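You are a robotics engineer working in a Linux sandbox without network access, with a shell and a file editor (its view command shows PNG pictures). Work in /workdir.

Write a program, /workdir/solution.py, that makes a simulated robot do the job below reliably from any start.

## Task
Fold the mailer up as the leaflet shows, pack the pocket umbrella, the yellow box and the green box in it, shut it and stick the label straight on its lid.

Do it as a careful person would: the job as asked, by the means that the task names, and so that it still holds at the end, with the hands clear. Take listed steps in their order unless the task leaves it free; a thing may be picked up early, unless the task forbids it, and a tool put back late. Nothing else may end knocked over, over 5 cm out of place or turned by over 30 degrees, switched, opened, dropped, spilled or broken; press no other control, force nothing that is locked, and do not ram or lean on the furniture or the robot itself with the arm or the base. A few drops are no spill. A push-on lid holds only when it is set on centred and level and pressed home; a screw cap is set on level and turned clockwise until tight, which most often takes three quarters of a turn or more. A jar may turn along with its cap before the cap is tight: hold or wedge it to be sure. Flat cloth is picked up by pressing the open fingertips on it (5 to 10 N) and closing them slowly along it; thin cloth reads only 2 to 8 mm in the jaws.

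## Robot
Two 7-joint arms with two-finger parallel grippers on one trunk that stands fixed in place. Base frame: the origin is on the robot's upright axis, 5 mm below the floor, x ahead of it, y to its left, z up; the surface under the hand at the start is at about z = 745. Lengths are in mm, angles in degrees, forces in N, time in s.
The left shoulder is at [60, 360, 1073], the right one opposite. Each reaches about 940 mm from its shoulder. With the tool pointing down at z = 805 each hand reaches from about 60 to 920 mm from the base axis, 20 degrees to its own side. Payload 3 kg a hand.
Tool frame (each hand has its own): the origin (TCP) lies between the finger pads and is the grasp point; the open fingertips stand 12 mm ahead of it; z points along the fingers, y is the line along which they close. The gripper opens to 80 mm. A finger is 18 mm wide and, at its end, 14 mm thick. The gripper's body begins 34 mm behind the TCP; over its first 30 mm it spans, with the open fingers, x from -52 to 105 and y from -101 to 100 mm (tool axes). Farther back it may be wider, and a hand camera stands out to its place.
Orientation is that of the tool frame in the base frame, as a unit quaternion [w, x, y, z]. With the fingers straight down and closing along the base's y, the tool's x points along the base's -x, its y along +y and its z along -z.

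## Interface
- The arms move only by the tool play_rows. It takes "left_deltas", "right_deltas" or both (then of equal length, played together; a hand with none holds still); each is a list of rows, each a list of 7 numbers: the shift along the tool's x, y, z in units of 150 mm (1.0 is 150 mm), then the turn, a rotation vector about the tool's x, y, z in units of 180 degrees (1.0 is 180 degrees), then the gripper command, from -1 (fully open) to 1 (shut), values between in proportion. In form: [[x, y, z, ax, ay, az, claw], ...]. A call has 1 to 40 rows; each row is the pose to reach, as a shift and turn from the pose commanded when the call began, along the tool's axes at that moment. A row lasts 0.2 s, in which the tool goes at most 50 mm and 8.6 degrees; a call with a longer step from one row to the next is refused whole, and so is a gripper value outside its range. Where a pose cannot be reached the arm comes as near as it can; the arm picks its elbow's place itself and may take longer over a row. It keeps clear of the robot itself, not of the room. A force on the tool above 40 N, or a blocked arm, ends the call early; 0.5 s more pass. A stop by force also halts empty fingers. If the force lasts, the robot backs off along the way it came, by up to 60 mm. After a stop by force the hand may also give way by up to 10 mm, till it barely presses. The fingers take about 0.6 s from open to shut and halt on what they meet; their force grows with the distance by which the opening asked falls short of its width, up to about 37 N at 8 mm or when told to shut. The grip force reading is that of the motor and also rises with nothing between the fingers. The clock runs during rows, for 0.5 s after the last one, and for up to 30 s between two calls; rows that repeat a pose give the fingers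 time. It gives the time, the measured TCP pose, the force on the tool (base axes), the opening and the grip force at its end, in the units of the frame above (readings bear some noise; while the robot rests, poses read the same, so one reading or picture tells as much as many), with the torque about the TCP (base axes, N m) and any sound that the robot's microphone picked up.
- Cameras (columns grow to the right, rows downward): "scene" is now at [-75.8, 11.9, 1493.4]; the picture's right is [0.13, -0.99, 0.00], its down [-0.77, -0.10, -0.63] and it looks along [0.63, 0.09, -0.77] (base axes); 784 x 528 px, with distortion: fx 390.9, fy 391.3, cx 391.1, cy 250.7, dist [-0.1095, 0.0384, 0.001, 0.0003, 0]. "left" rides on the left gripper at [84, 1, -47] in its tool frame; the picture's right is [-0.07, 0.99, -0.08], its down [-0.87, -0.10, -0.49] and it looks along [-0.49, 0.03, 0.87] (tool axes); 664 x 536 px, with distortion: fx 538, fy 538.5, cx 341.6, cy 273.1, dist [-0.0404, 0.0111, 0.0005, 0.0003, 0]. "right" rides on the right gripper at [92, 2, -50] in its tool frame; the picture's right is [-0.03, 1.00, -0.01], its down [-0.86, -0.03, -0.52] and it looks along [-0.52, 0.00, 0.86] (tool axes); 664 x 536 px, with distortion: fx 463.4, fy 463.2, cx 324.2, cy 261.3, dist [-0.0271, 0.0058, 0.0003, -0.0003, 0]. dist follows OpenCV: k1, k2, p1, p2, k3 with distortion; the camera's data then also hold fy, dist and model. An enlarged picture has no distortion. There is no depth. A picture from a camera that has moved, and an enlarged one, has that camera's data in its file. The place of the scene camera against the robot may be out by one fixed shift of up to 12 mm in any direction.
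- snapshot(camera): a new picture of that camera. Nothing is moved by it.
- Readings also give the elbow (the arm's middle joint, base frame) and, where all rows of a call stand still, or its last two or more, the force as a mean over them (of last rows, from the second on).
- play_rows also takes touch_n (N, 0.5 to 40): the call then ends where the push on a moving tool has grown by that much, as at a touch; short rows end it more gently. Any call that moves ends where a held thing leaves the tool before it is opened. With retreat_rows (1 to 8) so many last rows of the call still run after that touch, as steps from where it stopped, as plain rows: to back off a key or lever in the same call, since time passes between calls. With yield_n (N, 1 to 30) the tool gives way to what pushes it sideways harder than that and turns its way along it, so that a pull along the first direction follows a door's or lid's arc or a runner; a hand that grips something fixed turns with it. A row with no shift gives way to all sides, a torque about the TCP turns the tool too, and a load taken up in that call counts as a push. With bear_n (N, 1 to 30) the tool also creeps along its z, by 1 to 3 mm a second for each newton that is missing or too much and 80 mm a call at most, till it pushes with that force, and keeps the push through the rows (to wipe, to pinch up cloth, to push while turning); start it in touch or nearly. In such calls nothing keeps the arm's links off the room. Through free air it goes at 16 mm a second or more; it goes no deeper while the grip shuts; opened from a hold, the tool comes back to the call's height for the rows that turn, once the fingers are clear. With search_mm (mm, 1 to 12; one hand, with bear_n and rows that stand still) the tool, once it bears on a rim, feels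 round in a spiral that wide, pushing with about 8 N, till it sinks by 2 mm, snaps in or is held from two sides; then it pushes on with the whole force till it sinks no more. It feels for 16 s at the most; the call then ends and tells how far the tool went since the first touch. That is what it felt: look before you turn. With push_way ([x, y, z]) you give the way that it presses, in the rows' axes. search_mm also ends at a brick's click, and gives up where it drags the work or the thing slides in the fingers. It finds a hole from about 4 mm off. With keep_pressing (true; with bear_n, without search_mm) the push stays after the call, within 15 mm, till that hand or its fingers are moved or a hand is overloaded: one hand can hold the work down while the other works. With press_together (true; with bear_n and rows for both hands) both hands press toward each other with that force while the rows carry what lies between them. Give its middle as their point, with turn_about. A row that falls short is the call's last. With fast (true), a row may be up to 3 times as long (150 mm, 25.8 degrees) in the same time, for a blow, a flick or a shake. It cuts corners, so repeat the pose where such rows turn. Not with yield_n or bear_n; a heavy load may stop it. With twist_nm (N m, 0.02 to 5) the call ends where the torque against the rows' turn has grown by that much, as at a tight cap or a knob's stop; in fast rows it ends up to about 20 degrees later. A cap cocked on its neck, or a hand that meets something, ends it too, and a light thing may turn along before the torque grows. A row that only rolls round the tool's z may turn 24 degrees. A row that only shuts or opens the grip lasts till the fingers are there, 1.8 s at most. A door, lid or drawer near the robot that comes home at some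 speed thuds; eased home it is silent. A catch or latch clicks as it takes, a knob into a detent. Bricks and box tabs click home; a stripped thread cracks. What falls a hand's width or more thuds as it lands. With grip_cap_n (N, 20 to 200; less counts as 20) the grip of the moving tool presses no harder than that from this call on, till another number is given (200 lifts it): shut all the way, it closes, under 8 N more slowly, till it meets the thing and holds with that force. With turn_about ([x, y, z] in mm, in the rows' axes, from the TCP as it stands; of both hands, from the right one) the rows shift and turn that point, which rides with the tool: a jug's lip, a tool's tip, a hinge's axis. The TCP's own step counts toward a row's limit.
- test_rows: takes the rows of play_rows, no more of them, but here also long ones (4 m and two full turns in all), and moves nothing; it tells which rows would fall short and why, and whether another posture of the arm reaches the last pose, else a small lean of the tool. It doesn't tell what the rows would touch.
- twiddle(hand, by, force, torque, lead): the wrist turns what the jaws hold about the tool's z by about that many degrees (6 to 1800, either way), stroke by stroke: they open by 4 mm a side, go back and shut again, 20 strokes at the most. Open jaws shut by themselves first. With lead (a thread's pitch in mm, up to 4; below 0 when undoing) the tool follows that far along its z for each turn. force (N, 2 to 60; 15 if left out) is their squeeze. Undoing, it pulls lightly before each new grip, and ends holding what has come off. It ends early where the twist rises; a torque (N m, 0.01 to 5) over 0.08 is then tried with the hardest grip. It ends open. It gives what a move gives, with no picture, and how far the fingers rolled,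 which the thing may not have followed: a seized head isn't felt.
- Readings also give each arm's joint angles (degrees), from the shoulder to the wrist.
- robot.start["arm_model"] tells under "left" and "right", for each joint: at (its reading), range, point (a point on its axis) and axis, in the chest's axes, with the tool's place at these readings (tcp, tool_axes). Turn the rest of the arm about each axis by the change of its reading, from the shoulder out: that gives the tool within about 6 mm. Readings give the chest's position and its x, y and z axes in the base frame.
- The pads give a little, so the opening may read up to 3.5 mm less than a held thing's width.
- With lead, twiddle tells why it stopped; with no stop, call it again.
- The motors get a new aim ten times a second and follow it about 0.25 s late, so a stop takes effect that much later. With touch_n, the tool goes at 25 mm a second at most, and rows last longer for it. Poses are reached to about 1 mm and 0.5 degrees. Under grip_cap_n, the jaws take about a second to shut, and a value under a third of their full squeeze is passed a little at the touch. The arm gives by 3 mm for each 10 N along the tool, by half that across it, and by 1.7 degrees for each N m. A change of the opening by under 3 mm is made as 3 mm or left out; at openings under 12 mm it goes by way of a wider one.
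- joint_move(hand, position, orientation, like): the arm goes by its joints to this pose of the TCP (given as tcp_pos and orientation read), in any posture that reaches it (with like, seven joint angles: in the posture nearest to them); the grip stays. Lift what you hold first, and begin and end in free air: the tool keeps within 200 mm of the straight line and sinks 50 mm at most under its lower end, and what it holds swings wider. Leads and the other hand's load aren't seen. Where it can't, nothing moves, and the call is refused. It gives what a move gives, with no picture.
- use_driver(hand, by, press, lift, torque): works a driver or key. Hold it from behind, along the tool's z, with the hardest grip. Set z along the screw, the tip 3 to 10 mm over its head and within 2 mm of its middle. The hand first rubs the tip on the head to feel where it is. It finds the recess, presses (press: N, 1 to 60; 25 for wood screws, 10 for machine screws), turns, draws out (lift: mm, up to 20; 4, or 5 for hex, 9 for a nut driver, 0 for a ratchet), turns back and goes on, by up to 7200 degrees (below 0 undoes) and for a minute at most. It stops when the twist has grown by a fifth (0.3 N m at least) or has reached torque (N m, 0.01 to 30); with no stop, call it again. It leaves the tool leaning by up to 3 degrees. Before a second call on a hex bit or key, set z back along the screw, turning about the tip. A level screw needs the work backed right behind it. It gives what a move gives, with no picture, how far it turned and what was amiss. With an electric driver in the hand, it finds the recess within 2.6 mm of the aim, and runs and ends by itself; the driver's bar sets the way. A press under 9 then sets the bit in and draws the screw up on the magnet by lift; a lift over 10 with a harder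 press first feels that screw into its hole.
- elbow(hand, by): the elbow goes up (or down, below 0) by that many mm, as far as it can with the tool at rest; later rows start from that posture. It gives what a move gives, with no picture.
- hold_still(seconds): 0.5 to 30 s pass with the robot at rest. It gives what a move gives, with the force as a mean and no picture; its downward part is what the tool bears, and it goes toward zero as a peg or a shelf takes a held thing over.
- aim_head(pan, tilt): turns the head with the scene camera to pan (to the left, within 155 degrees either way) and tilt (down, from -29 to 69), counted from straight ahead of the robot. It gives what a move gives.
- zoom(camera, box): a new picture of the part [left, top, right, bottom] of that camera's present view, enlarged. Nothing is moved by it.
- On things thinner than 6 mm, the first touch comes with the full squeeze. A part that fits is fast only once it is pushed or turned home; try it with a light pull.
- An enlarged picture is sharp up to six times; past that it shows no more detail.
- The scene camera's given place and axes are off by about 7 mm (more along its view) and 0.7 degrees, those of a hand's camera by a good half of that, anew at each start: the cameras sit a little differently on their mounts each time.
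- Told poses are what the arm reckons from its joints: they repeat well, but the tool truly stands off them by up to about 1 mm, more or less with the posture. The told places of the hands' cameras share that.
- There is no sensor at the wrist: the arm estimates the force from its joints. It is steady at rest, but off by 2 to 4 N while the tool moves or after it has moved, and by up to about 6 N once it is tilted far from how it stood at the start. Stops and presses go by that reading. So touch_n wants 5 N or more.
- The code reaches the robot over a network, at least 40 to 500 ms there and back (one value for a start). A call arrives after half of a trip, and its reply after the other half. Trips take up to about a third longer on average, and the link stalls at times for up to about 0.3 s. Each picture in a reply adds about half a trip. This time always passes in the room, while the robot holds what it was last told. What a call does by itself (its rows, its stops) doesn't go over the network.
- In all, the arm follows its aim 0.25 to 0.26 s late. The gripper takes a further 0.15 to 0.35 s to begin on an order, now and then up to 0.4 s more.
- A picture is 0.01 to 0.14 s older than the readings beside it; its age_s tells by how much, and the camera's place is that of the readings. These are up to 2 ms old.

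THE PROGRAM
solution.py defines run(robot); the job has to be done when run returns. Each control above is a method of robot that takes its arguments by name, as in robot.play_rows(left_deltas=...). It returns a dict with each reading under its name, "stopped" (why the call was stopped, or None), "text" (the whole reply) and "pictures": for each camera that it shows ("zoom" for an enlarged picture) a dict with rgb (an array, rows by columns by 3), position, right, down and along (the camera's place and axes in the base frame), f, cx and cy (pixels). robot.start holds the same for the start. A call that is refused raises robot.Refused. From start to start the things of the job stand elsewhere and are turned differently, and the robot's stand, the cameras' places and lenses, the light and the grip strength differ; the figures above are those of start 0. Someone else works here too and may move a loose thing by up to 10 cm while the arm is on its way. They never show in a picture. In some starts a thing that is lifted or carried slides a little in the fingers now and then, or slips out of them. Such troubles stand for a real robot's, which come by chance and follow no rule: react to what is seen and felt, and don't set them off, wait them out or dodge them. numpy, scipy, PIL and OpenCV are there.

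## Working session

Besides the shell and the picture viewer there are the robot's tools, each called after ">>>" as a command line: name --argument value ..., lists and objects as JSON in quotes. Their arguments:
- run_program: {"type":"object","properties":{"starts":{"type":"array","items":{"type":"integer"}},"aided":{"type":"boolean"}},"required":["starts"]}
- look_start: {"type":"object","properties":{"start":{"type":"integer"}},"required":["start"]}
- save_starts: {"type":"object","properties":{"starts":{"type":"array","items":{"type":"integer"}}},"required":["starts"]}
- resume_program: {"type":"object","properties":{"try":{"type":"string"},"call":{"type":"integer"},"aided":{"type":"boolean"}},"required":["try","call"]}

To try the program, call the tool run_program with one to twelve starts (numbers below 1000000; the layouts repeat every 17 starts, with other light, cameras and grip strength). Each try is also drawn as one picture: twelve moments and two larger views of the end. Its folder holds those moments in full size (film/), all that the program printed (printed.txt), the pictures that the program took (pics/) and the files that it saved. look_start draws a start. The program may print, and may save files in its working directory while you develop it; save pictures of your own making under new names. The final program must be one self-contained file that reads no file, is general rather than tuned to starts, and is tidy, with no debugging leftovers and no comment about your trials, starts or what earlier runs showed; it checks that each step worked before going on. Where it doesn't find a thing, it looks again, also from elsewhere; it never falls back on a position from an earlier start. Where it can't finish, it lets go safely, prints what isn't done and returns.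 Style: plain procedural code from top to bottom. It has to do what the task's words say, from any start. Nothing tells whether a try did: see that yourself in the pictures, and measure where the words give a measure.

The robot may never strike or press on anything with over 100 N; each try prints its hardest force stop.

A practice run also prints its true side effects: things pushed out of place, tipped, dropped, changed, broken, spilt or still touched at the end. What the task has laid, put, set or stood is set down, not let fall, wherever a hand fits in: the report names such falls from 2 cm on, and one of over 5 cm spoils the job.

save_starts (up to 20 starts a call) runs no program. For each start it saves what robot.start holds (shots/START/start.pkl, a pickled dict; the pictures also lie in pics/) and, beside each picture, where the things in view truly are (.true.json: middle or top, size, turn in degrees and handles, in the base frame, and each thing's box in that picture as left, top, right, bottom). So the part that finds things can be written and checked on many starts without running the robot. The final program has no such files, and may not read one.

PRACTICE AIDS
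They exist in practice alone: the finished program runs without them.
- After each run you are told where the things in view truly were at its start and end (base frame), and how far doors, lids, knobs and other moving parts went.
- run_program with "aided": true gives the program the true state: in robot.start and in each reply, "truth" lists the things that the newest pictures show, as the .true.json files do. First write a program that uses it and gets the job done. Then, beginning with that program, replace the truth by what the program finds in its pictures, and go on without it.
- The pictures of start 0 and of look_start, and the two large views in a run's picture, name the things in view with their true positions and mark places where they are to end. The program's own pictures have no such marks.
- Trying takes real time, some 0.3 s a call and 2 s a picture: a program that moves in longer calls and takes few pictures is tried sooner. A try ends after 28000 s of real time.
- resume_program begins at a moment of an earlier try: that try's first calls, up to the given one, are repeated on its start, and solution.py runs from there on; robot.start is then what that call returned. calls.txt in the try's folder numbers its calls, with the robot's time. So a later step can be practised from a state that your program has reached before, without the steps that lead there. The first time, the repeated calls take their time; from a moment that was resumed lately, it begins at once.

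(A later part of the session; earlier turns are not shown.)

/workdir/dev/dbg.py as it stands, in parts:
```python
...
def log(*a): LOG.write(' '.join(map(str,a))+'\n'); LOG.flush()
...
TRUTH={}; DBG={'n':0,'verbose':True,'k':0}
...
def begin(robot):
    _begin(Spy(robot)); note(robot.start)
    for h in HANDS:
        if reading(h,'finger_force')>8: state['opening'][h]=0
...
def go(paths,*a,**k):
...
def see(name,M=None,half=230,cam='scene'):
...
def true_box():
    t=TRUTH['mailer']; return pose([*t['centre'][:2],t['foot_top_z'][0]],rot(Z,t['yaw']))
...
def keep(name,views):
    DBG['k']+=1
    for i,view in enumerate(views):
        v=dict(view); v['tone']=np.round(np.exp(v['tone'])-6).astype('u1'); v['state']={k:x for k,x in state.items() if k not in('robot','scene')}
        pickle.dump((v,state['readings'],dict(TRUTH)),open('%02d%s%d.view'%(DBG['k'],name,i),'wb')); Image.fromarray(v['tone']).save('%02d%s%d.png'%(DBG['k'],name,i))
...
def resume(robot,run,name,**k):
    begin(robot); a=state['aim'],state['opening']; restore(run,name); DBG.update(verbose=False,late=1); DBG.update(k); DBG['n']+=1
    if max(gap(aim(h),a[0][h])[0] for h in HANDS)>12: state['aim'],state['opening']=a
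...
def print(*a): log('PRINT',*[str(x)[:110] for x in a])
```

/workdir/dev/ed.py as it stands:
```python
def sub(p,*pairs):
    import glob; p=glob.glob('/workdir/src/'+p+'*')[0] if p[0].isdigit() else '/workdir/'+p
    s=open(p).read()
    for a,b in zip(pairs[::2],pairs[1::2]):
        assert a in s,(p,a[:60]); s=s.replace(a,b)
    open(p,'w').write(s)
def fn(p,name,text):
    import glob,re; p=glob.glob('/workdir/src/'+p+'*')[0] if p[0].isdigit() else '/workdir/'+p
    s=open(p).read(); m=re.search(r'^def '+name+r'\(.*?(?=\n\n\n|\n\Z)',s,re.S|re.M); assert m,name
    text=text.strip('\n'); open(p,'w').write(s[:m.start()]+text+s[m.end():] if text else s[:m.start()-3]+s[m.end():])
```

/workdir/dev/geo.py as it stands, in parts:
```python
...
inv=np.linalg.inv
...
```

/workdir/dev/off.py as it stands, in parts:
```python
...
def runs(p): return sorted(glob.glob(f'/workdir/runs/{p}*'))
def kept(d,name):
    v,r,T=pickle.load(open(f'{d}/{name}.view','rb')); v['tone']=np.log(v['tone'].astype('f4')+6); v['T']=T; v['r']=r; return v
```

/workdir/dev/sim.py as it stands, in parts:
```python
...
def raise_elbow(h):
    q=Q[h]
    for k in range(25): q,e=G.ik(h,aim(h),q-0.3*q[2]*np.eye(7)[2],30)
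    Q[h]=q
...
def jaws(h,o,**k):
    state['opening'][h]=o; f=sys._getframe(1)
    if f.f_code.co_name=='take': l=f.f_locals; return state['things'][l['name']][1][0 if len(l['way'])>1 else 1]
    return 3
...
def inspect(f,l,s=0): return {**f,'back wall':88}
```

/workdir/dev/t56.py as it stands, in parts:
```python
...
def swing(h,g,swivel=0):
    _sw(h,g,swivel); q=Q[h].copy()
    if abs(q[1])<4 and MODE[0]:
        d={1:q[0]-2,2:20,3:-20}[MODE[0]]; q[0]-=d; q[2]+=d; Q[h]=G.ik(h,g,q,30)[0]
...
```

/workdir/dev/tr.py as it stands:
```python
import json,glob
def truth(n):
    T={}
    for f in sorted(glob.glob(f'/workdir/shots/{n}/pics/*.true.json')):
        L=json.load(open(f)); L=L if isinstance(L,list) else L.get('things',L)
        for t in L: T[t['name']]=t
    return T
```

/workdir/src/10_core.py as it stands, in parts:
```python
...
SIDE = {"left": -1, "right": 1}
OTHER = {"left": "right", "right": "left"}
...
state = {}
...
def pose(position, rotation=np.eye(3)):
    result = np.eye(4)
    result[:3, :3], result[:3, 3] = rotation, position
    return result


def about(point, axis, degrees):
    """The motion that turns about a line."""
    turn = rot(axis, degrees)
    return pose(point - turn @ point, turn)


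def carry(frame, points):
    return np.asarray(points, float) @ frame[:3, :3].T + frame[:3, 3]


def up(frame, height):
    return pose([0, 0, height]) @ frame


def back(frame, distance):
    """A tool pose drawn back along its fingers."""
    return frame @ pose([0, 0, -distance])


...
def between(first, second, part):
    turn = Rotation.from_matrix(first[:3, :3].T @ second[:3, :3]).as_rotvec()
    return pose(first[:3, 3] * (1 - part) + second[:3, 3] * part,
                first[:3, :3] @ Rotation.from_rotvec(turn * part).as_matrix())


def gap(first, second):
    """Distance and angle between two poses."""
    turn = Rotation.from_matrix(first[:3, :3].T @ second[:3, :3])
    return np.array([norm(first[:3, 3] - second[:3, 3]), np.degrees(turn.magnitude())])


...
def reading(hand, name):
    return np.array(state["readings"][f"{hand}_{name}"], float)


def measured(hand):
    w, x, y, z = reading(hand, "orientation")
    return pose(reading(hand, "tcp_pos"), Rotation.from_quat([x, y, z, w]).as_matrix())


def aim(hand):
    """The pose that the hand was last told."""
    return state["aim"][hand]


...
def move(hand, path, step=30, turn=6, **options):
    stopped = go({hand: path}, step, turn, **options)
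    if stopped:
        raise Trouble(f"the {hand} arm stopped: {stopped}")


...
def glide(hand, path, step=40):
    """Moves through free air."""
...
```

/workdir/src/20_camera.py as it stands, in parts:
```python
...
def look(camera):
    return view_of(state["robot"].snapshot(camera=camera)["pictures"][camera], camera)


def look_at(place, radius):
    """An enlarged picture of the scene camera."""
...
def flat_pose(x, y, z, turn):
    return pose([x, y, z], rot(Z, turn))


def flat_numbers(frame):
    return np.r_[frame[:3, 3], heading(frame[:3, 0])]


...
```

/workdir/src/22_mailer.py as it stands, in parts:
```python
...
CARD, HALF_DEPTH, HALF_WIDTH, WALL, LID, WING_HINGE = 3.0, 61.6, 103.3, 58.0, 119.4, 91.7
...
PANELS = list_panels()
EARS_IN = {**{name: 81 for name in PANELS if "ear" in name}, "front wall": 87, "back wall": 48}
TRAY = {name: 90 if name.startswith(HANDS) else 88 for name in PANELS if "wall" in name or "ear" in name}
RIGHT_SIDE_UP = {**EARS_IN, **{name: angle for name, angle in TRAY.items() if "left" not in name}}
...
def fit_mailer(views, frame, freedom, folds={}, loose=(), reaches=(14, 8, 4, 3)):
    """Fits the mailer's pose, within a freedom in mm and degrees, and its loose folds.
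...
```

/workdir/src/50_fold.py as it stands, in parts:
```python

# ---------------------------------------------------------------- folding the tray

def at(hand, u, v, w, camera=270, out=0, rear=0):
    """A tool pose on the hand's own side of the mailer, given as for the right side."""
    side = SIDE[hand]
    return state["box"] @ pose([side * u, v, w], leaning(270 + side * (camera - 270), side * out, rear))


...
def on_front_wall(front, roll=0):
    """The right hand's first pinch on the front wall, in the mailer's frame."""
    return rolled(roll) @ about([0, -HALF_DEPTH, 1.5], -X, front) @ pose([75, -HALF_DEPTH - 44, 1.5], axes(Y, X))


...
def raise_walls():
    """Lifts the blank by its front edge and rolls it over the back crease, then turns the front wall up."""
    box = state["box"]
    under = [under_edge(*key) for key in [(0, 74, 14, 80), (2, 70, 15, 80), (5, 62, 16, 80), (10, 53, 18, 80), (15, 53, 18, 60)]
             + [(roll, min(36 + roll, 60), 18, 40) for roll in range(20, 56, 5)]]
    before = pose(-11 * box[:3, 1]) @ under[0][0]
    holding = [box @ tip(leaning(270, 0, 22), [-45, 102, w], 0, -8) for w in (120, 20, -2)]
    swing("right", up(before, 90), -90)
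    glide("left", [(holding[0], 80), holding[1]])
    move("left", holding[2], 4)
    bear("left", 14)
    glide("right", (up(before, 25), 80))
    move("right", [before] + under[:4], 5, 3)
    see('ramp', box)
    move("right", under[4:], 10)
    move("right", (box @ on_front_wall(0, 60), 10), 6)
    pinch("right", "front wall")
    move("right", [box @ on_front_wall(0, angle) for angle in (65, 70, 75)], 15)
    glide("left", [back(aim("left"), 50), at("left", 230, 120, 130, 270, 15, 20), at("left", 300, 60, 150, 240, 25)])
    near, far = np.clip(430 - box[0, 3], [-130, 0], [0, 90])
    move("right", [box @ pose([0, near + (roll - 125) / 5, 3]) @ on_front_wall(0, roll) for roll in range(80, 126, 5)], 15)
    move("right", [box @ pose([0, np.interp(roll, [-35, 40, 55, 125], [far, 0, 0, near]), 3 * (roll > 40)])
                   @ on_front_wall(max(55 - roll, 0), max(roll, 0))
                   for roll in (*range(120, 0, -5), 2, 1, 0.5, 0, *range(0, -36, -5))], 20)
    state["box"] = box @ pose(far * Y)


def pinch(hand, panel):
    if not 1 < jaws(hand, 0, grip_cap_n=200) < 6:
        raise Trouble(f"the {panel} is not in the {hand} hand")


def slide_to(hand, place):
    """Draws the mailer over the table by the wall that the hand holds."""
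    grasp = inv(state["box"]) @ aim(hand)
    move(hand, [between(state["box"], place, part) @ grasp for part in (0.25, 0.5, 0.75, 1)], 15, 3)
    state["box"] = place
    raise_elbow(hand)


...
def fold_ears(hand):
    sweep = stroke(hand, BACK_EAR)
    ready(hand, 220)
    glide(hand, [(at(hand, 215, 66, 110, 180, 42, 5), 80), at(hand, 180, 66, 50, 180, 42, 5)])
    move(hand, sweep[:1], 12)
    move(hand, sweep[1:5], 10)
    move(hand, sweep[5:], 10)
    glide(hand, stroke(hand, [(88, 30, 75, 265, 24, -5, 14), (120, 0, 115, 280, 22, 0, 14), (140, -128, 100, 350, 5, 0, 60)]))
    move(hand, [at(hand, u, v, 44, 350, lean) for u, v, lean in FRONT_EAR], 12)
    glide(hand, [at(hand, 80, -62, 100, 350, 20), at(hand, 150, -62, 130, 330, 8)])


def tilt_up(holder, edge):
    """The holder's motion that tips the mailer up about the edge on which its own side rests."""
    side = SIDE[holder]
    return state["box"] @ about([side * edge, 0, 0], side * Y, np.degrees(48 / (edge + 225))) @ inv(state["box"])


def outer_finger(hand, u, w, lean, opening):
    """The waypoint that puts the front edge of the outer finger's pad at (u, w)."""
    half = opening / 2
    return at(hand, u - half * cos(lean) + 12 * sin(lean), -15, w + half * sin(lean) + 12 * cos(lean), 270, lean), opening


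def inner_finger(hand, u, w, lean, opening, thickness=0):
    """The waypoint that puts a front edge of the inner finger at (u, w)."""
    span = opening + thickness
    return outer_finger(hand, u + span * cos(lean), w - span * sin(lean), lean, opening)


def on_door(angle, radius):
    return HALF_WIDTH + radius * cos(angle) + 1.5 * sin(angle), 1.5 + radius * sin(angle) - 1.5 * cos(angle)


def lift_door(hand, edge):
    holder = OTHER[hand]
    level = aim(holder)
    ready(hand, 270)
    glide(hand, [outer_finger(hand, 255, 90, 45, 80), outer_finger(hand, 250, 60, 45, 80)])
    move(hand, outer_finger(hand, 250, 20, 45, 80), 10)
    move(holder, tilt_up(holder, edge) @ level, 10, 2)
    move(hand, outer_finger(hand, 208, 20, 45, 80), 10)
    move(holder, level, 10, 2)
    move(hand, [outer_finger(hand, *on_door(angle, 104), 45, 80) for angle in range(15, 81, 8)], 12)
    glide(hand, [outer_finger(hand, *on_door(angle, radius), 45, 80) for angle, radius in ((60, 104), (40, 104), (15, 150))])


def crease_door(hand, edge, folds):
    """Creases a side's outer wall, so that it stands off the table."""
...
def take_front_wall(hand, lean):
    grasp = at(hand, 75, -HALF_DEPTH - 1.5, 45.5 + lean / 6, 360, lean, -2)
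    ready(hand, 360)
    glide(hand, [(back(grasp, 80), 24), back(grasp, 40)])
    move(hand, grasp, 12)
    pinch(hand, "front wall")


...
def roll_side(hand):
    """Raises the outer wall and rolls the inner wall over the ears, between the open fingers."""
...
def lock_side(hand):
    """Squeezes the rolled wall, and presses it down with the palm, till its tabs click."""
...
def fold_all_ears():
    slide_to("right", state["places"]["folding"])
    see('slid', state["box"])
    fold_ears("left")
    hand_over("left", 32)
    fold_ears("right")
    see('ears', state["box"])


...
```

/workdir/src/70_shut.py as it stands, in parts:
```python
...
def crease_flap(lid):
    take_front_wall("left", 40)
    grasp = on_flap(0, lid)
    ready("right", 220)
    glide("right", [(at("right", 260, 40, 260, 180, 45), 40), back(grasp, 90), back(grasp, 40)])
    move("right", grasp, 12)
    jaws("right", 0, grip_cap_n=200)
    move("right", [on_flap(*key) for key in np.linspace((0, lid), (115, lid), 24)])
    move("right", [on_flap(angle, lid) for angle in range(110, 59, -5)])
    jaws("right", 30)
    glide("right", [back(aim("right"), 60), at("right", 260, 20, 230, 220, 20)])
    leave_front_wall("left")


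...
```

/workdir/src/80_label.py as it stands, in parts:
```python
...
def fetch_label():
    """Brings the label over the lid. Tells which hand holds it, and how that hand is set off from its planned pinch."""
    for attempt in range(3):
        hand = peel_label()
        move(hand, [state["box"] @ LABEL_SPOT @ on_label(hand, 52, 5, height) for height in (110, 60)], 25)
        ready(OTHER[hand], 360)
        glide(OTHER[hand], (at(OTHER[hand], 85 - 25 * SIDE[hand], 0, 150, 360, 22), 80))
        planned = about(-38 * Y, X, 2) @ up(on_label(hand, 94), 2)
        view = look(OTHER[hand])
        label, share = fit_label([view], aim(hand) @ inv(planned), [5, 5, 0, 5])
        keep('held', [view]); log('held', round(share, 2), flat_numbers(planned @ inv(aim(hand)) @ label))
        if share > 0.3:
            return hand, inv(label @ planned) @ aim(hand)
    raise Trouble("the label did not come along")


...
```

>>> resume_program --try "126_start146" --call 167 --aided true

```text
start 146: the program ran to its end; ended at 432 s after 19 calls; force stops 0; side effects: um box front is still touched; picture: runs/132_start146/film.png
truly, at the start (base frame, mm): mailer middle [406.0, 46.0, 748.0], turned -75.0 degrees; pocket umbrella middle [410.0, 414.0, 760.0], turned -107.0 degrees; mailer inside top [410.0, 47.0, 750.0], turned -75.0 degrees; yellow box middle [516.0, 348.0, 758.0], turned 144.0 degrees; green box middle [302.0, -269.0, 759.0], turned -22.0 degrees; label middle [381.0, -331.0, 822.0], turned -113.0 degrees; mailer left lid wing middle [550.0, 204.0, 748.0], turned to 0.0 degrees (shut 90.0, open 0.0); mailer left back ear middle [458.0, 193.0, 748.0], turned to 0.0 degrees (shut 90.0, open 0.0); mailer left inner wall middle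 [354.0, 236.0, 748.0], turned to 0.0 degrees (shut 90.0, open 0.0); mailer left wall top middle [362.0, 205.0, 748.0], turned to 0.0 degrees (shut 90.0, open 0.0); mailer left outer wall middle [371.0, 174.0, 748.0], turned to 0.0 degrees (shut 90.0, open 0.0); mailer lid middle [579.0, 94.0, 748.0], turned to -0.0 degrees (shut 90.0, open 0.0); mailer tuck flap middle [661.0, 117.0, 748.0], turned to -0.0 degrees (shut 90.0, open 0.0); mailer right inner wall middle [458.0, -143.0, 748.0], turned to 0.0 degrees (shut 90.0, open 0.0); mailer right back ear middle [526.0, -53.0, 748.0], turned to 0.0 degrees (shut 90.0, open 0.0); mailer right wall top middle [450.0, -113.0, 748.0], turned to 0.0 degrees (shut 90.0, open 0.0)
truly, at the end (base frame, mm): mailer middle [531.0, 34.0, 748.0], turned -86.0 degrees; pocket umbrella middle [410.0, 414.0, 760.0], turned -107.0 degrees; mailer inside top [535.0, 34.0, 750.0], turned -86.0 degrees; yellow box middle [544.0, 439.0, 758.0], turned 144.0 degrees; green box middle [662.0, 364.0, 759.0], turned -22.0 degrees; label middle [381.0, -331.0, 822.0], turned -113.0 degrees; mailer right front ear middle [503.0, -68.0, 777.0], turned to 89.5 degrees (shut 90.0, open 0.0); mailer right wall top middle [538.0, -66.0, 806.0], turned to 89.5 degrees (shut 90.0, open 0.0); mailer right inner wall middle [538.0, -62.0, 778.0], turned to 89.8 degrees (shut 90.0, open 0.0); mailer right outer wall middle [538.0, -69.0, 777.0], turned to 89.5 degrees (shut 90.0, open 0.0); mailer front wall middle [469.0, 30.0, 777.0], turned to 88.1 degrees (shut 90.0, open 0.0); mailer right back ear middle [573.0, -63.0, 777.0], turned to 89.5 degrees (shut 90.0, open 0.0); mailer back wall middle [594.0, 38.0, 777.0], turned to 87.6 degrees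 (shut 90.0, open 0.0); mailer right lid wing middle [605.0, -74.0, 867.0], turned to 0.3 degrees (shut 90.0, open 0.0); mailer lid middle [597.0, 39.0, 866.0], turned to -0.0 degrees (shut 90.0, open 0.0); mailer left inner wall middle [518.0, 230.0, 749.0], turned to 0.1 degrees (shut 90.0, open 0.0)
truly, parts that move: mailer left lid wing turns from 90 (shut) to 0 (open) degrees: 0 at the start, 0 to 0 on the way, 0 at the end; mailer left back ear turns from 90 (shut) to 0 (open) degrees: 0 at the start, 0 to 0 on the way, 0 at the end; mailer left inner wall turns from 90 (shut) to 0 (open) degrees: 0 at the start, 0 to 0.1 on the way, 0.1 at the end; mailer left wall top turns from 90 (shut) to 0 (open) degrees: 0 at the start, 0 to 0.1 on the way, 0.1 at the end; mailer left outer wall turns from 90 (shut) to 0 (open) degrees: 0 at the start, 0 to 0 on the way, 0 at the end; mailer lid turns from 90 (shut) to 0 (open) degrees: -0 at the start, -0 to -0 on the way, -0 at the end; mailer tuck flap turns from 90 (shut) to 0 (open) degrees: -0 at the start, -0 to -0 on the way, -0 at the end; mailer right inner wall turns from 90 (shut) to 0 (open) degrees: 0 at the start, 0 to 89.8 on the way, 89.8 at the end
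```

```bash
cd /workdir && dev/lg | grep -v "^left_\|^right_\|^chest\|^head"
```

```text
/workdir/runs/132_start146
[529.3  37.3 748.1 -85.2]
start [ 3.4  0.4 -0.1] 0 [-194.1    3.1    0.9] [ 0.2 -0.1 -0.4] [  2.8 -26.3  27. ] 24.2 3.0
up5 [ 3.4  1.4 -0.1] 0 [-193.     4.     0.9] [ 0.2 -1.7  0.5] [ 17.7 -16.6  -1. ] 23.3 2.7
up10 [3.4 1.4 4.9] 0 [-193.     4.     5.9] [ 0.3 -1.2 -1.2] [ 17.2 -21.5   1. ] 24.0 2.7
wait [3.4 1.4 4.9] 0 [-193.     4.     5.9] [ 0.3 -1.2 -1.2] [ 17.2 -21.5   1. ] 24.0 2.7
tilt [ 4.4  1.3 18.9] 8 [-190.     4.8   47.9] [-0.9 -0.  -0.7] [ -5.4 -16.6  24. ] 24.2 2.7
wait [ 4.4  1.3 18.9] 8 [-190.     4.8   47.9] [-0.9 -0.  -0.7] [ -5.4 -16.6  24. ] 24.2 2.7
up30 [ 3.5  2.4 24.9] 0 [-193.     5.    25.9] [-0.   0.7 -1.1] [  3.5 -17.4  21. ] 23.8 2.7
wait [ 3.5  2.4 24.9] 0 [-193.     5.    25.9] [-0.   0.7 -1.1] [  3.5 -17.4  21. ] 23.8 2.7
#17 pic 01a b=87.6 f=88.0 beR=89.5 feR=89.5 H3R=89.8 H1R=89.5 H2R=89.5 ('at', [4, 2, -1], 0)
level [ 3.4  1.4 -0.1] 0 [-193.     5.     0.9] [ 0.3 -3.5 14.2] [-2.8  2.2 23. ] 23.8 2.7
```

```bash
cd /workdir && grep -h "pinch\|crease_door\|lift_door\|slide_to" runs/09[1-9]*/log.txt runs/1[0-2]*/log.txt | grep " g[1-5]\.[0-9]" | cut -c1-80 | awk '{printf "%s | ", $0} END {print ""}' | cut -c1-5000; grep "insp" runs/125*/log.txt | cut -d: -f2- | awk '{printf "%s\n", $0}' | grep -v "\[[48][0-9]\]$" | head -40
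```

```text
 #110 pinch r e[0.8 0.4] F[-2 -1  0] g2.8[ 33   2  18 151 -78  22  29]   |  #142 slide_to r e[1.  0.3] F[-3  2  3] g2.9[  2  31  33 131 -39  27 -22]   | 
[81 turn_blank] [95 raise_walls] [120 fold_all_ears] insp 0.68 [0.8 3.  0.4] [-0.4  2.3  0.4] [48, 34]
[163 fold_right_side] insp 0.57 [ 4.2  4.2 -0.9] [-0.7  1.5  0.1] [89, 33]
[98 turn_blank] [111 raise_walls] [136 fold_all_ears] insp 0.56 [-0.6  2.8  0.5] [ 0.8  1.3 -0.5] [47, 34]
[181 fold_right_side] insp 0.47 [ 2.6  2.7 -1.3] [-0.4  1.4 -0.3] [88, 32]
[85 turn_blank] [98 raise_walls] [123 fold_all_ears] insp 0.66 [0.4 3.5 0.8] [ 0.1  1.6 -0.2] [47, 34]
[167 fold_right_side] insp 0.49 [ 3.4  2.1 -0.7] [0.4 1.3 0.3] [88, 32]
[110 turn_blank] [125 raise_walls] [150 fold_all_ears] insp 0.65 [0.4 0.  0.1] [ 0.4  0.  -0.9] [47, 32]
[195 fold_right_side] insp 0.58 [ 4.4  1.6 -1.5] [ 0.8 -0.3 -0.5] [88, 32]
[99 turn_blank] [114 raise_walls] [139 fold_all_ears] insp 0.65 [0.7 4.2 0.6] [-0.   2.5 -0.4] [48, 34]
[183 fold_right_side] insp 0.49 [ 3.5  4.1 -1.7] [ 1.6  2.5 -0.7] [89, 33]
[98 turn_blank] [111 raise_walls] [136 fold_all_ears] insp 0.65 [-1.1  1.3  0.8] [ 1.3 -1.2 -0.2] [52, 34]
insp 0.52 [-0.3 -0.8  0.2] [ 0.  -0.3  0.2] [51]
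insp 0.13 [0. 0. 0.] [1.  1.6 0. ] [90]
[179 fold_right_side] insp 0.52 [ 4.7  1.6 -0.6] [ 0.7 -0.9  0.4] [89, 32]
[82 turn_blank] [97 raise_walls] [122 fold_all_ears] insp 0.61 [-0.3  2.4  1.1] [0.4 1.3 0.1] [47, 34]
[166 fold_right_side] insp 0.57 [ 5.5  3.1 -1. ] [ 1.4  1.  -0. ] [88, 32]
```

```bash
cd /workdir && cat > dev/e37.py <<'E'
def run(robot):
    begin(robot); DBG.update(verbose=False,late=0)
    state['box']=np.eye(4); g=at('right', 75, -HALF_DEPTH - 1.5, 45.5 + 40 / 6, 360, 40, -2)
    M=measured('right')@inv(g); state['box']=flat_pose(*flat_numbers(M)); log(flat_numbers(M))
    holder='right'; level=aim(holder); B=state['box']
    def s(*a):
        state['robot'].snapshot(camera='scene'); log(*a,carry(inv(B),TRUTH['mailer']['centre']),TRUTH['mailer']['tilt'],carry(inv(B),TRUTH['mailer left inner wall']['centre']),(measured(holder)-level)[:3,3],reading(holder,'wrist_force')@B[:3,:3],reading(holder,'finger_force'),reading(holder,'grip_width'))
    for k in range(3):
        s('start')
        for h in (2,4,6,10,20):
            move(holder,up(level,h),3); s('up',h)
        log(go({holder:up(level,-3)},3,touch_n=8)); s('level')
        jaws(holder,24); move(holder,level,3); jaws(holder,0,grip_cap_n=200)
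E
dev/mk e37
```

```text
(no output)
```

>>> resume_program --try "126_start146" --call 167 --aided true

```text
start 146: the program ran to its end; ended at 462 s after 49 calls; force stops 0; side effects: um box front is still touched; picture: runs/133_start146/film.png
truly, at the start (base frame, mm): mailer middle [406.0, 46.0, 748.0], turned -75.0 degrees; pocket umbrella middle [410.0, 414.0, 760.0], turned -107.0 degrees; mailer inside top [410.0, 47.0, 750.0], turned -75.0 degrees; yellow box middle [516.0, 348.0, 758.0], turned 144.0 degrees; green box middle [302.0, -269.0, 759.0], turned -22.0 degrees; label middle [381.0, -331.0, 822.0], turned -113.0 degrees; mailer left lid wing middle [550.0, 204.0, 748.0], turned to 0.0 degrees (shut 90.0, open 0.0); mailer left back ear middle [458.0, 193.0, 748.0], turned to 0.0 degrees (shut 90.0, open 0.0); mailer left inner wall middle [354.0, 236.0, 748.0], turned to 0.0 degrees (shut 90.0, open 0.0); mailer left wall top middle [362.0, 205.0, 748.0], turned to 0.0 degrees (shut 90.0, open 0.0); mailer left outer wall middle [371.0, 174.0, 748.0], turned to 0.0 degrees (shut 90.0, open 0.0); mailer lid middle [579.0, 94.0, 748.0], turned to -0.0 degrees (shut 90.0, open 0.0); mailer tuck flap middle [661.0, 117.0, 748.0], turned to -0.0 degrees (shut 90.0, open 0.0); mailer right inner wall middle [458.0, -143.0, 748.0], turned to 0.0 degrees (shut 90.0, open 0.0); mailer right back ear middle [526.0, -53.0, 748.0], turned to 0.0 degrees (shut 90.0, open 0.0); mailer right wall top middle [450.0, -113.0, 748.0], turned to 0.0 degrees (shut 90.0, open 0.0)
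truly, at the end (base frame, mm): mailer middle [530.0, 34.0, 748.0], turned -86.0 degrees; pocket umbrella middle [410.0, 414.0, 760.0], turned -107.0 degrees; mailer inside top [534.0, 35.0, 750.0], turned -86.0 degrees; yellow box middle [544.0, 439.0, 758.0], turned 144.0 degrees; green box middle [662.0, 364.0, 759.0], turned -22.0 degrees; label middle [381.0, -331.0, 822.0], turned -113.0 degrees; mailer right front ear middle [502.0, -68.0, 777.0], turned to 89.5 degrees (shut 90.0, open 0.0); mailer right wall top middle [537.0, -66.0, 806.0], turned to 89.5 degrees (shut 90.0, open 0.0); mailer right inner wall middle [537.0, -62.0, 778.0], turned to 89.8 degrees (shut 90.0, open 0.0); mailer right outer wall middle [538.0, -69.0, 778.0], turned to 89.5 degrees (shut 90.0, open 0.0); mailer front wall middle [468.0, 30.0, 777.0], turned to 88.2 degrees (shut 90.0, open 0.0); mailer right back ear middle [573.0, -63.0, 777.0], turned to 89.5 degrees (shut 90.0, open 0.0); mailer back wall middle [593.0, 39.0, 778.0], turned to 87.7 degrees (shut 90.0, open 0.0); mailer right lid wing middle [604.0, -74.0, 868.0], turned to 0.2 degrees (shut 90.0, open 0.0); mailer lid middle [596.0, 39.0, 866.0], turned to 0.0 degrees (shut 90.0, open 0.0); mailer left inner wall middle [516.0, 231.0, 749.0], turned to 0.1 degrees (shut 90.0, open 0.0)
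truly, parts that move: mailer left lid wing turns from 90 (shut) to 0 (open) degrees: 0 at the start, 0 to 0 on the way, 0 at the end; mailer left back ear turns from 90 (shut) to 0 (open) degrees: 0 at the start, 0 to 0 on the way, 0 at the end; mailer left inner wall turns from 90 (shut) to 0 (open) degrees: 0 at the start, 0 to 0.2 on the way, 0.1 at the end; mailer left wall top turns from 90 (shut) to 0 (open) degrees: 0 at the start, 0 to 0 on the way, 0 at the end; mailer left outer wall turns from 90 (shut) to 0 (open) degrees: 0 at the start, 0 to 0 on the way, 0 at the end; mailer lid turns from 90 (shut) to 0 (open) degrees: -0 at the start, -0 to 0.1 on the way, 0 at the end; mailer tuck flap turns from 90 (shut) to 0 (open) degrees: -0 at the start, -0 to -0 on the way, -0 at the end; mailer right inner wall turns from 90 (shut) to 0 (open) degrees: 0 at the start, 0 to 89.8 on the way, 89.8 at the end
```

```bash
cd /workdir && dev/lg | grep -v "^left_\|^right_\|^chest\|^head"
```

```text
/workdir/runs/133_start146
[529.3  37.3 748.1 -85.2]
start [ 3.4  0.4 -0.1] 0 [-194.1    3.1    0.9] [0. 0. 0.] [ 0.2 -0.1 -0.4] 24.2 3.0
up 2 [3.4 0.4 1.9] 0 [-194.1    3.1    1.9] [-0.1  0.   1.9] [ 0.5  0.3 -0.9] 23.3 3.0
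up 4 [3.4 0.4 3.9] 0 [-194.1    3.1    3.9] [-0.4  0.1  3.4] [ 0.6 -0.2 -1.5] 23.4 3.0
up 6 [ 3.4  1.4 -0.1] 0 [-193.1    3.     1.9] [0.2 0.2 5.8] [-0.5 -2.  -1.1] 23.7 2.7
up 10 [3.4 1.4 3.9] 0 [-193.1    3.     4.9] [ 0.1  0.1 10.2] [ 1.  -2.9 -1.1] 24.7 2.7
up 20 [ 3.4  0.4 12.9] 0 [-193.1    3.    14.9] [-0.1  0.3 19.6] [-0.4  0.5 -2.4] 23.7 2.7
stopped in row 7 (right hand): the force on the tool changed by as much as was asked; the commanded pose now lies on the row's line, as far along as the tool got
level [ 3.4  1.4 -0.1] 0 [-193.1    3.     0.9] [0.2 0.1 6. ] [ 2.5 -0.8  0.7] 24.4 2.7
start [ 3.4  0.4 -0.1] 0 [-193.1    3.     1.9] [ 0.3  0.3 -0.3] [-0.4 -0.8  0.8] 23.7 3.0
up 2 [3.4 0.4 1.9] 0 [-193.1    3.     3.9] [0.  0.3 1.6] [ 0.1 -0.8 -1.1] 24.1 3.0
up 4 [3.4 0.4 3.9] 0 [-193.1    3.     4.9] [0.1 0.4 3.4] [-1.3  0.3 -1. ] 23.9 3.0
up 6 [3.4 0.4 5.9] 0 [-193.1    3.     7.9] [-0.2  0.3  5.7] [-1.4 -0.8 -1.8] 24.3 3.0
up 10 [3.4 0.4 9.9] 0 [-193.1    3.    11.9] [-0.1  0.2  9.7] [ 0.2 -0.9 -1.6] 24.4 3.0
up 20 [ 3.4  0.4 20.9] 0 [-193.1    3.    21.9] [ 0.2  0.3 20.2] [ 0.5 -0.5 -0.5] 23.7 3.0
stopped in row 9 (right hand): the force on the tool changed by as much as was asked; the commanded pose now lies on the row's line, as far along as the tool got
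level [ 3.4  1.4 -0.1] 0 [-193.     4.     0.9] [ 0.8  0.6 -0.1] [ 1.3 -0.1 -0.2] 23.4 3.0
start [3.4 1.4 0.9] 0 [-193.     4.     1.9] [ 0.6  0.6 -0.2] [0.3 0.1 1.3] 23.7 3.0
up 2 [3.4 1.4 1.9] 0 [-193.     4.     2.9] [0.3 0.6 1.7] [-0.9 -1.3 -1.5] 23.8 3.0
up 4 [3.4 1.4 3.9] 0 [-193.     4.     4.9] [0.4 0.6 3.3] [-0.6 -1.  -0.9] 23.9 3.0
up 6 [3.4 1.4 5.9] 0 [-193.     4.     6.9] [0.3 0.4 5.6] [-1.   0.8 -1.1] 23.9 3.0
up 10 [3.4 1.4 9.9] 0 [-193.     4.    10.9] [0.3 0.6 9.5] [ 0.4 -1.6 -1.1] 24.0 3.0
up 20 [ 2.4  1.5 20.9] 0 [-194.1    3.1   22.9] [-0.1  0.5 19.9] [ 1.1 -0.6 -1.4] 24.3 3.0
stopped in row 9 (right hand): the force on the tool changed by as much as was asked; the commanded pose now lies on the row's line, as far along as the tool got
level [ 3.4  1.4 -0.1] 0 [-194.     4.1    1.9] [0.  0.6 0. ] [ 0.7 -0.8  0.2] 24.0 3.0
```

```bash
cd /workdir/dev
cat > t57.py <<'E'
exec(open('off.py').read())
d=runs('131')[0]
for name in ('01a0','02t0','03l0'):
    v=kept(d,name); state.update(v['state']); B=state['box']
    F,_,s=fit_mailer([kept(d,'01a0')],B,[15,15,0,0,0,3],RIGHT_SIDE_UP,(),(25,14,8,4)); state['box']=B=F@pose(-3*X)
    for part in (1,.5):
        T=between(B,tilt_up('right',HALF_WIDTH)@B,part); t=time.time()
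        F,f,s=fit_mailer([v],T,[5,2,8,0,4,0],RIGHT_SIDE_UP,['back wall'],(25,14,8,4))
        print(name,part,round(s,2),carry(inv(B)@F,[[-225,0,0],[103,0,0]]).ravel(),f['back wall'],time.time()-t)
E
python3 t57.py
```

```text
01a0 1 0.51 [-231.2   27.4  -33.6   96.8   27.4  -37.8] 82.75185812682663 0.2791714668273926
01a0 0.5 0.51 [-231.1   27.4  -33.6   96.8   27.4  -37.7] 82.7400687039258 0.2773411273956299
02t0 1 0.6 [-219.3    4.4   13.3  108.2    4.4   -6. ] 87.00197923172584 0.32584333419799805
02t0 0.5 0.6 [-219.3    4.4   13.3  108.2    4.4   -5.9] 87.00633542437258 0.30286645889282227
03l0 1 0.5 [-230.6   23.   -24.7   97.3   23.   -31. ] 84.11272259905466 0.27833080291748047
03l0 0.5 0.5 [-230.6   22.9  -24.5   97.4   22.9  -30.8] 84.14487182040654 0.2567107677459717
```

```bash
cd /workdir && python3 - <<'E'
exec(open('/workdir/dev/ed.py').read())
fn('50','ready','''
def ready(hand, camera, path=None):
    """Brings a hand beside the mailer, its arm in a known posture, and on along a path through free air."""
    swing(hand, at(hand, 250, -30, 160, camera))
    swivelled = abs(reading(hand, "joint angles")[2]) > 12
    if path:
        glide(hand, path)
        if swivelled:
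            log('swivel', hand, reading(hand, "joint angles"))
            raise_elbow(hand)
''')
sub('50','''    ready(hand, 220)
    glide(hand, [(at(hand, 215,''','''    ready(hand, 220, [(at(hand, 215,''',
'''    ready(hand, 360)
    glide(hand, [(back(grasp, 80), 24)''','''    ready(hand, 360, [(back(grasp, 80), 24)''',
'''    ready(hand, 270)
    glide(hand, [inner_finger(''','''    ready(hand, 270, [inner_finger(''')
sub('70','''    ready("right", 220)
    glide("right", [(at("right", 260, 40''','''    ready("right", 220, [(at("right", 260, 40''')
sub('80','''        ready(OTHER[hand], 360)
        glide(OTHER[hand], (at(OTHER[hand], 85 - 25 * SIDE[hand], 0, 150, 360, 22), 80))''','''        ready(OTHER[hand], 360, [(at(OTHER[hand], 85 - 25 * SIDE[hand], 0, 150, 360, 22), 80)])''')
fn('50','tilt_up','''
def tip_up(holder, edge, folds):
    """Tips the mailer up about the edge on which the holder's side rests. Tells whether its other end really rose."""
    side = SIDE[holder]
    tipped = state["box"] @ about([side * edge, 0, 0], side * Y, np.degrees(48 / (edge + 225)))
    go({holder: tipped @ inv(state["box"]) @ aim(holder)}, 10, 2)
    view = look_at(carry(tipped, [0, 30, 80]), 260)
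    seen, _, share = fit_mailer([view], tipped, [5, 0, 5, 0, 4, 0], folds, ["back wall"], (25, 14, 8, 4))
    rise = -side * (edge + 225) * seen[2, 0]
    keep('tipped', [view]); log('insp tipped', round(share, 2), round(rise), TRUTH['mailer']['tilt'] if TRUTH else '')
    return rise > 35
''')
fn('50','lift_door','''
def lift_door(hand, edge, folds):
    """Gets a finger under a side's end while the mailer is tipped, and bends that side up."""
    holder = OTHER[hand]
    level = aim(holder)
    ready(hand, 270, [outer_finger(hand, 255, 90, 45, 80), outer_finger(hand, 250, 60, 45, 80)])
    move(hand, outer_finger(hand, 250, 20, 45, 80), 10)
    if not tip_up(holder, edge, folds):
        go({holder: level}, 3, 1, touch_n=8)
        jaws(holder, 8)
        move(holder, level, 3, 1)
        pinch(holder, "front wall")
        glide(hand, outer_finger(hand, 255, 90, 45, 80))
        return
    move(hand, outer_finger(hand, 208, 20, 45, 80), 10)
    move(holder, level, 10, 2)
    move(hand, [outer_finger(hand, *on_door(angle, 104), 45, 80) for angle in range(15, 81, 8)], 12)
    glide(hand, [outer_finger(hand, *on_door(angle, radius), 45, 80) for angle, radius in ((60, 104), (40, 104), (15, 150))])
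''')
sub('50','lift_door(hand, edge)\n','lift_door(hand, edge, folds)\n')
E
cat > dev/e37.py <<'E'
def run(robot):
    begin(robot); DBG.update(verbose=True,late=0,skip=('rock','shut','lock'))
    state['box']=np.eye(4); g=at('right', 75, -HALF_DEPTH - 1.5, 45.5 + 40 / 6, 360, 40, -2)
    M=measured('right')@inv(g); state['box']=flat_pose(*flat_numbers(M)); log(flat_numbers(M))
    state['scene']=look('scene')
    v=look_at(carry(state['box'],[0,30,80]),260)
    F,_,s=fit_mailer([v],state['box'],[15,15,0,0,0,3],RIGHT_SIDE_UP,(),(25,14,8,4))
    T=true_box(); T[2,3]=F[2,3]; state['mount']['scene']=inv(v['told'])@T@inv(F)@v['told']
    crease_door("left", HALF_WIDTH, RIGHT_SIDE_UP)
    roll_side("left")
    lock_side("left")
E
dev/mk e37
```

```text
(no output)
```

>>> resume_program --try "126_start146" --call 167 --aided true

```text
start 146: the program ran to its end; ended at 496 s after 46 calls; force stops 0; side effects: um box front is still touched; picture: runs/134_start146/film.png
truly, at the start (base frame, mm): mailer middle [406.0, 46.0, 748.0], turned -75.0 degrees; pocket umbrella middle [410.0, 414.0, 760.0], turned -107.0 degrees; mailer inside top [410.0, 47.0, 750.0], turned -75.0 degrees; yellow box middle [516.0, 348.0, 758.0], turned 144.0 degrees; green box middle [302.0, -269.0, 759.0], turned -22.0 degrees; label middle [381.0, -331.0, 822.0], turned -113.0 degrees; mailer left lid wing middle [550.0, 204.0, 748.0], turned to 0.0 degrees (shut 90.0, open 0.0); mailer left back ear middle [458.0, 193.0, 748.0], turned to 0.0 degrees (shut 90.0, open 0.0); mailer left inner wall middle [354.0, 236.0, 748.0], turned to 0.0 degrees (shut 90.0, open 0.0); mailer left wall top middle [362.0, 205.0, 748.0], turned to 0.0 degrees (shut 90.0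, open 0.0); mailer left outer wall middle [371.0, 174.0, 748.0], turned to 0.0 degrees (shut 90.0, open 0.0); mailer lid middle [579.0, 94.0, 748.0], turned to -0.0 degrees (shut 90.0, open 0.0); mailer tuck flap middle [661.0, 117.0, 748.0], turned to -0.0 degrees (shut 90.0, open 0.0); mailer right inner wall middle [458.0, -143.0, 748.0], turned to 0.0 degrees (shut 90.0, open 0.0); mailer right back ear middle [526.0, -53.0, 748.0], turned to 0.0 degrees (shut 90.0, open 0.0); mailer right wall top middle [450.0, -113.0, 748.0], turned to 0.0 degrees (shut 90.0, open 0.0)
truly, at the end (base frame, mm): mailer middle [531.0, 34.0, 749.0], turned -86.0 degrees; pocket umbrella middle [410.0, 414.0, 760.0], turned -107.0 degrees; mailer inside top [535.0, 35.0, 750.0], turned -86.0 degrees; yellow box middle [544.0, 439.0, 758.0], turned 144.0 degrees; green box middle [662.0, 364.0, 759.0], turned -22.0 degrees; label middle [381.0, -331.0, 822.0], turned -113.0 degrees; mailer right front ear middle [503.0, -68.0, 777.0], turned to 89.5 degrees (shut 90.0, open 0.0); mailer right wall top middle [537.0, -66.0, 807.0], turned to 89.5 degrees (shut 90.0, open 0.0); mailer right inner wall middle [537.0, -62.0, 778.0], turned to 89.8 degrees (shut 90.0, open 0.0); mailer right outer wall middle [538.0, -69.0, 778.0], turned to 89.5 degrees (shut 90.0, open 0.0); mailer front wall middle [468.0, 30.0, 777.0], turned to 88.5 degrees (shut 90.0, open 0.0); mailer right back ear middle [572.0, -63.0, 777.0], turned to 89.5 degrees (shut 90.0, open 0.0); mailer left lid wing middle [584.0, 152.0, 869.0], turned to 0.5 degrees (shut 90.0, open 0.0); mailer left wall top middle [523.0, 134.0, 807.0], turned to 89.7 degrees (shut 90.0, open 0.0); mailer back wall middle [592.0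, 39.0, 778.0], turned to 89.3 degrees (shut 90.0, open 0.0); mailer right lid wing middle [601.0, -74.0, 868.0], turned to 0.2 degrees (shut 90.0, open 0.0)
truly, parts that move: mailer left lid wing turns from 90 (shut) to 0 (open) degrees: 0 at the start, 0 to 0.5 on the way, 0.5 at the end; mailer left back ear turns from 90 (shut) to 0 (open) degrees: 0 at the start, 0 to 90.1 on the way, 89.5 at the end; mailer left inner wall turns from 90 (shut) to 0 (open) degrees: 0 at the start, 0 to 107.7 on the way, 89.6 at the end; mailer left wall top turns from 90 (shut) to 0 (open) degrees: 0 at the start, 0 to 99.3 on the way, 89.7 at the end; mailer left outer wall turns from 90 (shut) to 0 (open) degrees: 0 at the start, 0 to 90.5 on the way, 89.5 at the end; mailer lid turns from 90 (shut) to 0 (open) degrees: -0 at the start, -0.2 to -0 on the way, -0.2 at the end; mailer tuck flap turns from 90 (shut) to 0 (open) degrees: -0 at the start, -0 to -0 on the way, -0 at the end; mailer right inner wall turns from 90 (shut) to 0 (open) degrees: 0 at the start, 0 to 89.8 on the way, 89.8 at the end
```

```bash
cd /workdir && dev/lg | grep -v "^left_\|^right_\|^chest\|^head"
```

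```text
/workdir/runs/134_start146
[529.3  37.3 748.1 -85.2]
 #5 ready l e[1.2 0.4] F[-1  2  0] g80.1  
 #6 lift_door l e[0.7 0.4] F[ 1  0 -1] g80.1  
 #7 tip_up r e[0.4 0.1] F[0 0 0] g3.0  
insp tipped 0.59 21 3
 #9 lift_door r e[2.7 0.7] F[-1 -2  1] g3.0[  13   25   19  132   87   26 -146] stopped in row 10 (right hand): the force on the t 
 #10 lift_door r e[0. 0.] F[-1 -2  0] g7.8  
 #11 lift_door r e[0.7 0.4] F[ 0  0 -1] g7.8  
 #12 pinch r e[0.7 0.1] F[-1  0  2] g3.0  
 #13 lift_door l e[0.8 0.2] F[0 1 0] g80.1  
insp 0.54 [ 3.7  0.8 -0.9] [ 0.3  0.4 -0. ] [88, -2]
 #16 ready l e[0.8 0.5] F[-1  0 -1] g80.1  
 #17 lift_door l e[0.8 0.4] F[0 2 1] g80.1  
 #18 tip_up r e[0.3 0.1] F[ 0 -1  0] g3.0  
insp tipped 0.53 52 8
 #20 lift_door l e[0.7 0.4] F[0 1 0] g80.1  
 #21 lift_door r e[0.5 0.3] F[0 0 0] g3.0  
 #22 lift_door l e[1.  0.4] F[0 3 0] g80.1  
 #23 lift_door l e[0.6 0.5] F[0 2 0] g80.1  
insp 0.57 [-0.7  0.9 -0.9] [-0.5 -0.5 -0.1] [88, 34]
 #26 ready l e[0.4 0.5] F[0 0 0] g16.2  
 #27 roll_side l e[0.9 0.2] F[ 0  3 -1] g45.9  
 #28 roll_side l e[4.4 0.4] F[2 9 3] g45.3  
#30 pic 05roll f=87.9 beL=90.1 feL=90.1 H3L=9.1 H1L=90.5 H2L=40.3 feR=89.5 H3R=89.8 H1R=89.5 H2R=89.5 ('at', [5, 2, -2], 0)
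 #31 roll_side l e[1.  0.4] F[ 0 -1  2] g40.8  
#32 pic 06roll f=87.9 beL=89.9 feL=89.9 H3L=41.6 H1L=90.3 H2L=99.3 feR=89.5 H3R=89.8 H1R=89.5 H2R=89.5 ('at', [-1, 0, -1], 0)
 #33 roll_side l e[1.2 0.4] F[-3 -5  0] g26.4  
#34 pic 07roll f=87.9 beL=89.5 feL=89.5 H3L=61.0 H1L=89.4 H2L=98.5 feR=89.5 H3R=89.8 H1R=89.5 H2R=89.5 ('at', [-2, 1, 0], 0)
 #35 lock_side l e[2.3 0.6] F[ 0 -4 -1] g20.4  
 #36 lock_side l e[2.5 0.4] F[ 0 -4  2] g18.3  
 #37 lock_side l e[4.  1.3] F[ 0 -4  3] g18.9  
 #38 lock_side l e[3.8 0.3] F[-4  0  8] g12.0  
 #39 lock_side l e[3.4 0.6] F[1 1 5] g9.9  
 #40 lock_side l e[10.4  0.4] F[-4  6 23] g9.6  
 #41 lock_side l e[1.5 0.2] F[1 3 2] g9.3  
 #42 lock_side l e[1.2 0.2] F[0 1 0] g14.4  
 #43 lock_side l e[8.6 0.6] F[-4  2 18] g14.4  
 #44 lock_side l e[0.6 0.2] F[0 1 0] g14.4  
 #45 lock_side l e[0.6 0.2] F[0 1 0] g30.3  
 #46 lock_side l e[0.7 0.2] F[ 0  1 -1] g30.3  
```

```bash
cd /workdir && tail -24 runs/126_start148/calls.txt | tr '\n' ';'; python3 - <<'E'
exec(open('/workdir/dev/ed.py').read())
s=open('/workdir/src/50_fold.py').read()
a=s.index('    move("right", [box @ pose([0, near + (roll - 125)'); b=s.index('def pinch')
s=s[:a]+'''    move("right", [box @ pose([0, near + (roll - 127) / 5, CLEAR]) @ on_front_wall(0, roll) for roll in range(82, 128, 5)], 15)
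    check_pinch()
    move("right", [box @ pose([0, np.interp(roll, [-35, 55, 127], [far, 0, near]), CLEAR])
                   @ on_front_wall(max(55 - roll, 0), max(roll, 0)) for roll in range(120, -36, -5)], 20)
    check_pinch()
    state["box"] = box @ pose(far * Y)


'''+s[b:]
s=s.replace('folding the tray\n\n','folding the tray\n\nCLEAR = 10\n\n\n')
open('/workdir/src/50_fold.py','w').write(s)
sub('50','''def slide_to(''','''def set_down(hand, grasp):
    """Lowers the mailer. If it lands early it has slid in the fingers, and is pinched anew."""
    if go({hand: grasp}, 3, 1, touch_n=8) and any(gap(measured(hand), grasp) > [2, 1]):
        log('regrip', gap(measured(hand), grasp))
        jaws(hand, 8)
        move(hand, grasp, 3, 1)
        pinch(hand, "front wall")


def slide_to(''','''        go({holder: level}, 3, 1, touch_n=8)
        jaws(holder, 8)
        move(holder, level, 3, 1)
        pinch(holder, "front wall")
''','''        set_down(holder, level)
''','''    move(holder, level, 10, 2)
''','''    set_down(holder, level)
''','''    see('slid', state["box"])
''','''    set_down("right", up(aim("right"), -CLEAR))
    inspect(WALLS_UP, ["back wall"])
''')
sub('22','''EARS_IN = {**{name: 81 for name in PANELS if "ear" in name}, "front wall": 87, "back wall": 48}''','''WALLS_UP = {"front wall": 87, "back wall": 48}
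EARS_IN = {**WALLS_UP, **{name: 81 for name in PANELS if "ear" in name}}''')
sub('dev/final','check_item|','check_pinch|check_item|')
open('/workdir/dev/dbg.py','a').write('''def check_pinch(h='right'):
    T={t['name']:t for t in state['robot'].snapshot(camera=h).get('truth') or []}
    if 'mailer front wall' in T: log('insp pinch',carry(inv(measured(h)),T['mailer front wall']['centre']),reading(h,'wrist_force'),reading(h,'grip_width'),[round(T[n]['now']) for n in('mailer front wall','mailer back wall') if n in T])
''')
E
cat >> dev/dbg.py <<'E'
def adopt(folds={}):
    state['scene']=look('scene'); T=state['box']=true_box(); v=look_at(carry(T,[0,30,80]),260)
    F,_,s=fit_mailer([v],T,[15,15,0,0,0,3],folds,(),(25,14,8,4)); state['mount']['scene']=inv(v['told'])@T@inv(F)@v['told']
E
cat > dev/e37.py <<'E'
def run(robot):
    resume(robot,'125_start131','turn_blank',verbose=True,skip=('ramp',)); state['mount']['scene']=np.eye(4); adopt(); log(flat_numbers(state['box']))
    raise_walls(); fold_all_ears()
E
dev/mk e37
```

```text
120 234.6 s joint_move;121 238.8 s joint_move;122 238.9 s snapshot;123 239.5 s zoom;124 243.1 s joint_move;125 246.9 s play_rows;126 249.0 s play_rows;127 250.0 s play_rows;128 251.0 s play_rows;129 252.3 s play_rows;130 256.5 s play_rows;131 260.7 s play_rows;132 261.9 s play_rows;133 262.9 s play_rows;134 264.4 s play_rows;135 267.8 s play_rows;136 273.2 s play_rows;137 278.4 s play_rows;138 279.4 s play_rows;139 281.3 s play_rows;140 283.2 s play_rows;141 285.0 s play_rows;142 288.2 s joint_move;143 292.0 s joint_move;
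```

```bash
cd /workdir && cat > dev/e37.py <<'E'
def run(robot):
    resume(robot,'125_start131','turn_blank',verbose=True,skip=('ramp',)); state['mount']['scene']=np.eye(4); adopt(); log(flat_numbers(state['box']))
    state['places']['folding'][2,3]=state['box'][2,3]
    raise_walls(); fold_all_ears()
E
dev/mk e37
```

```text
(no output)
```

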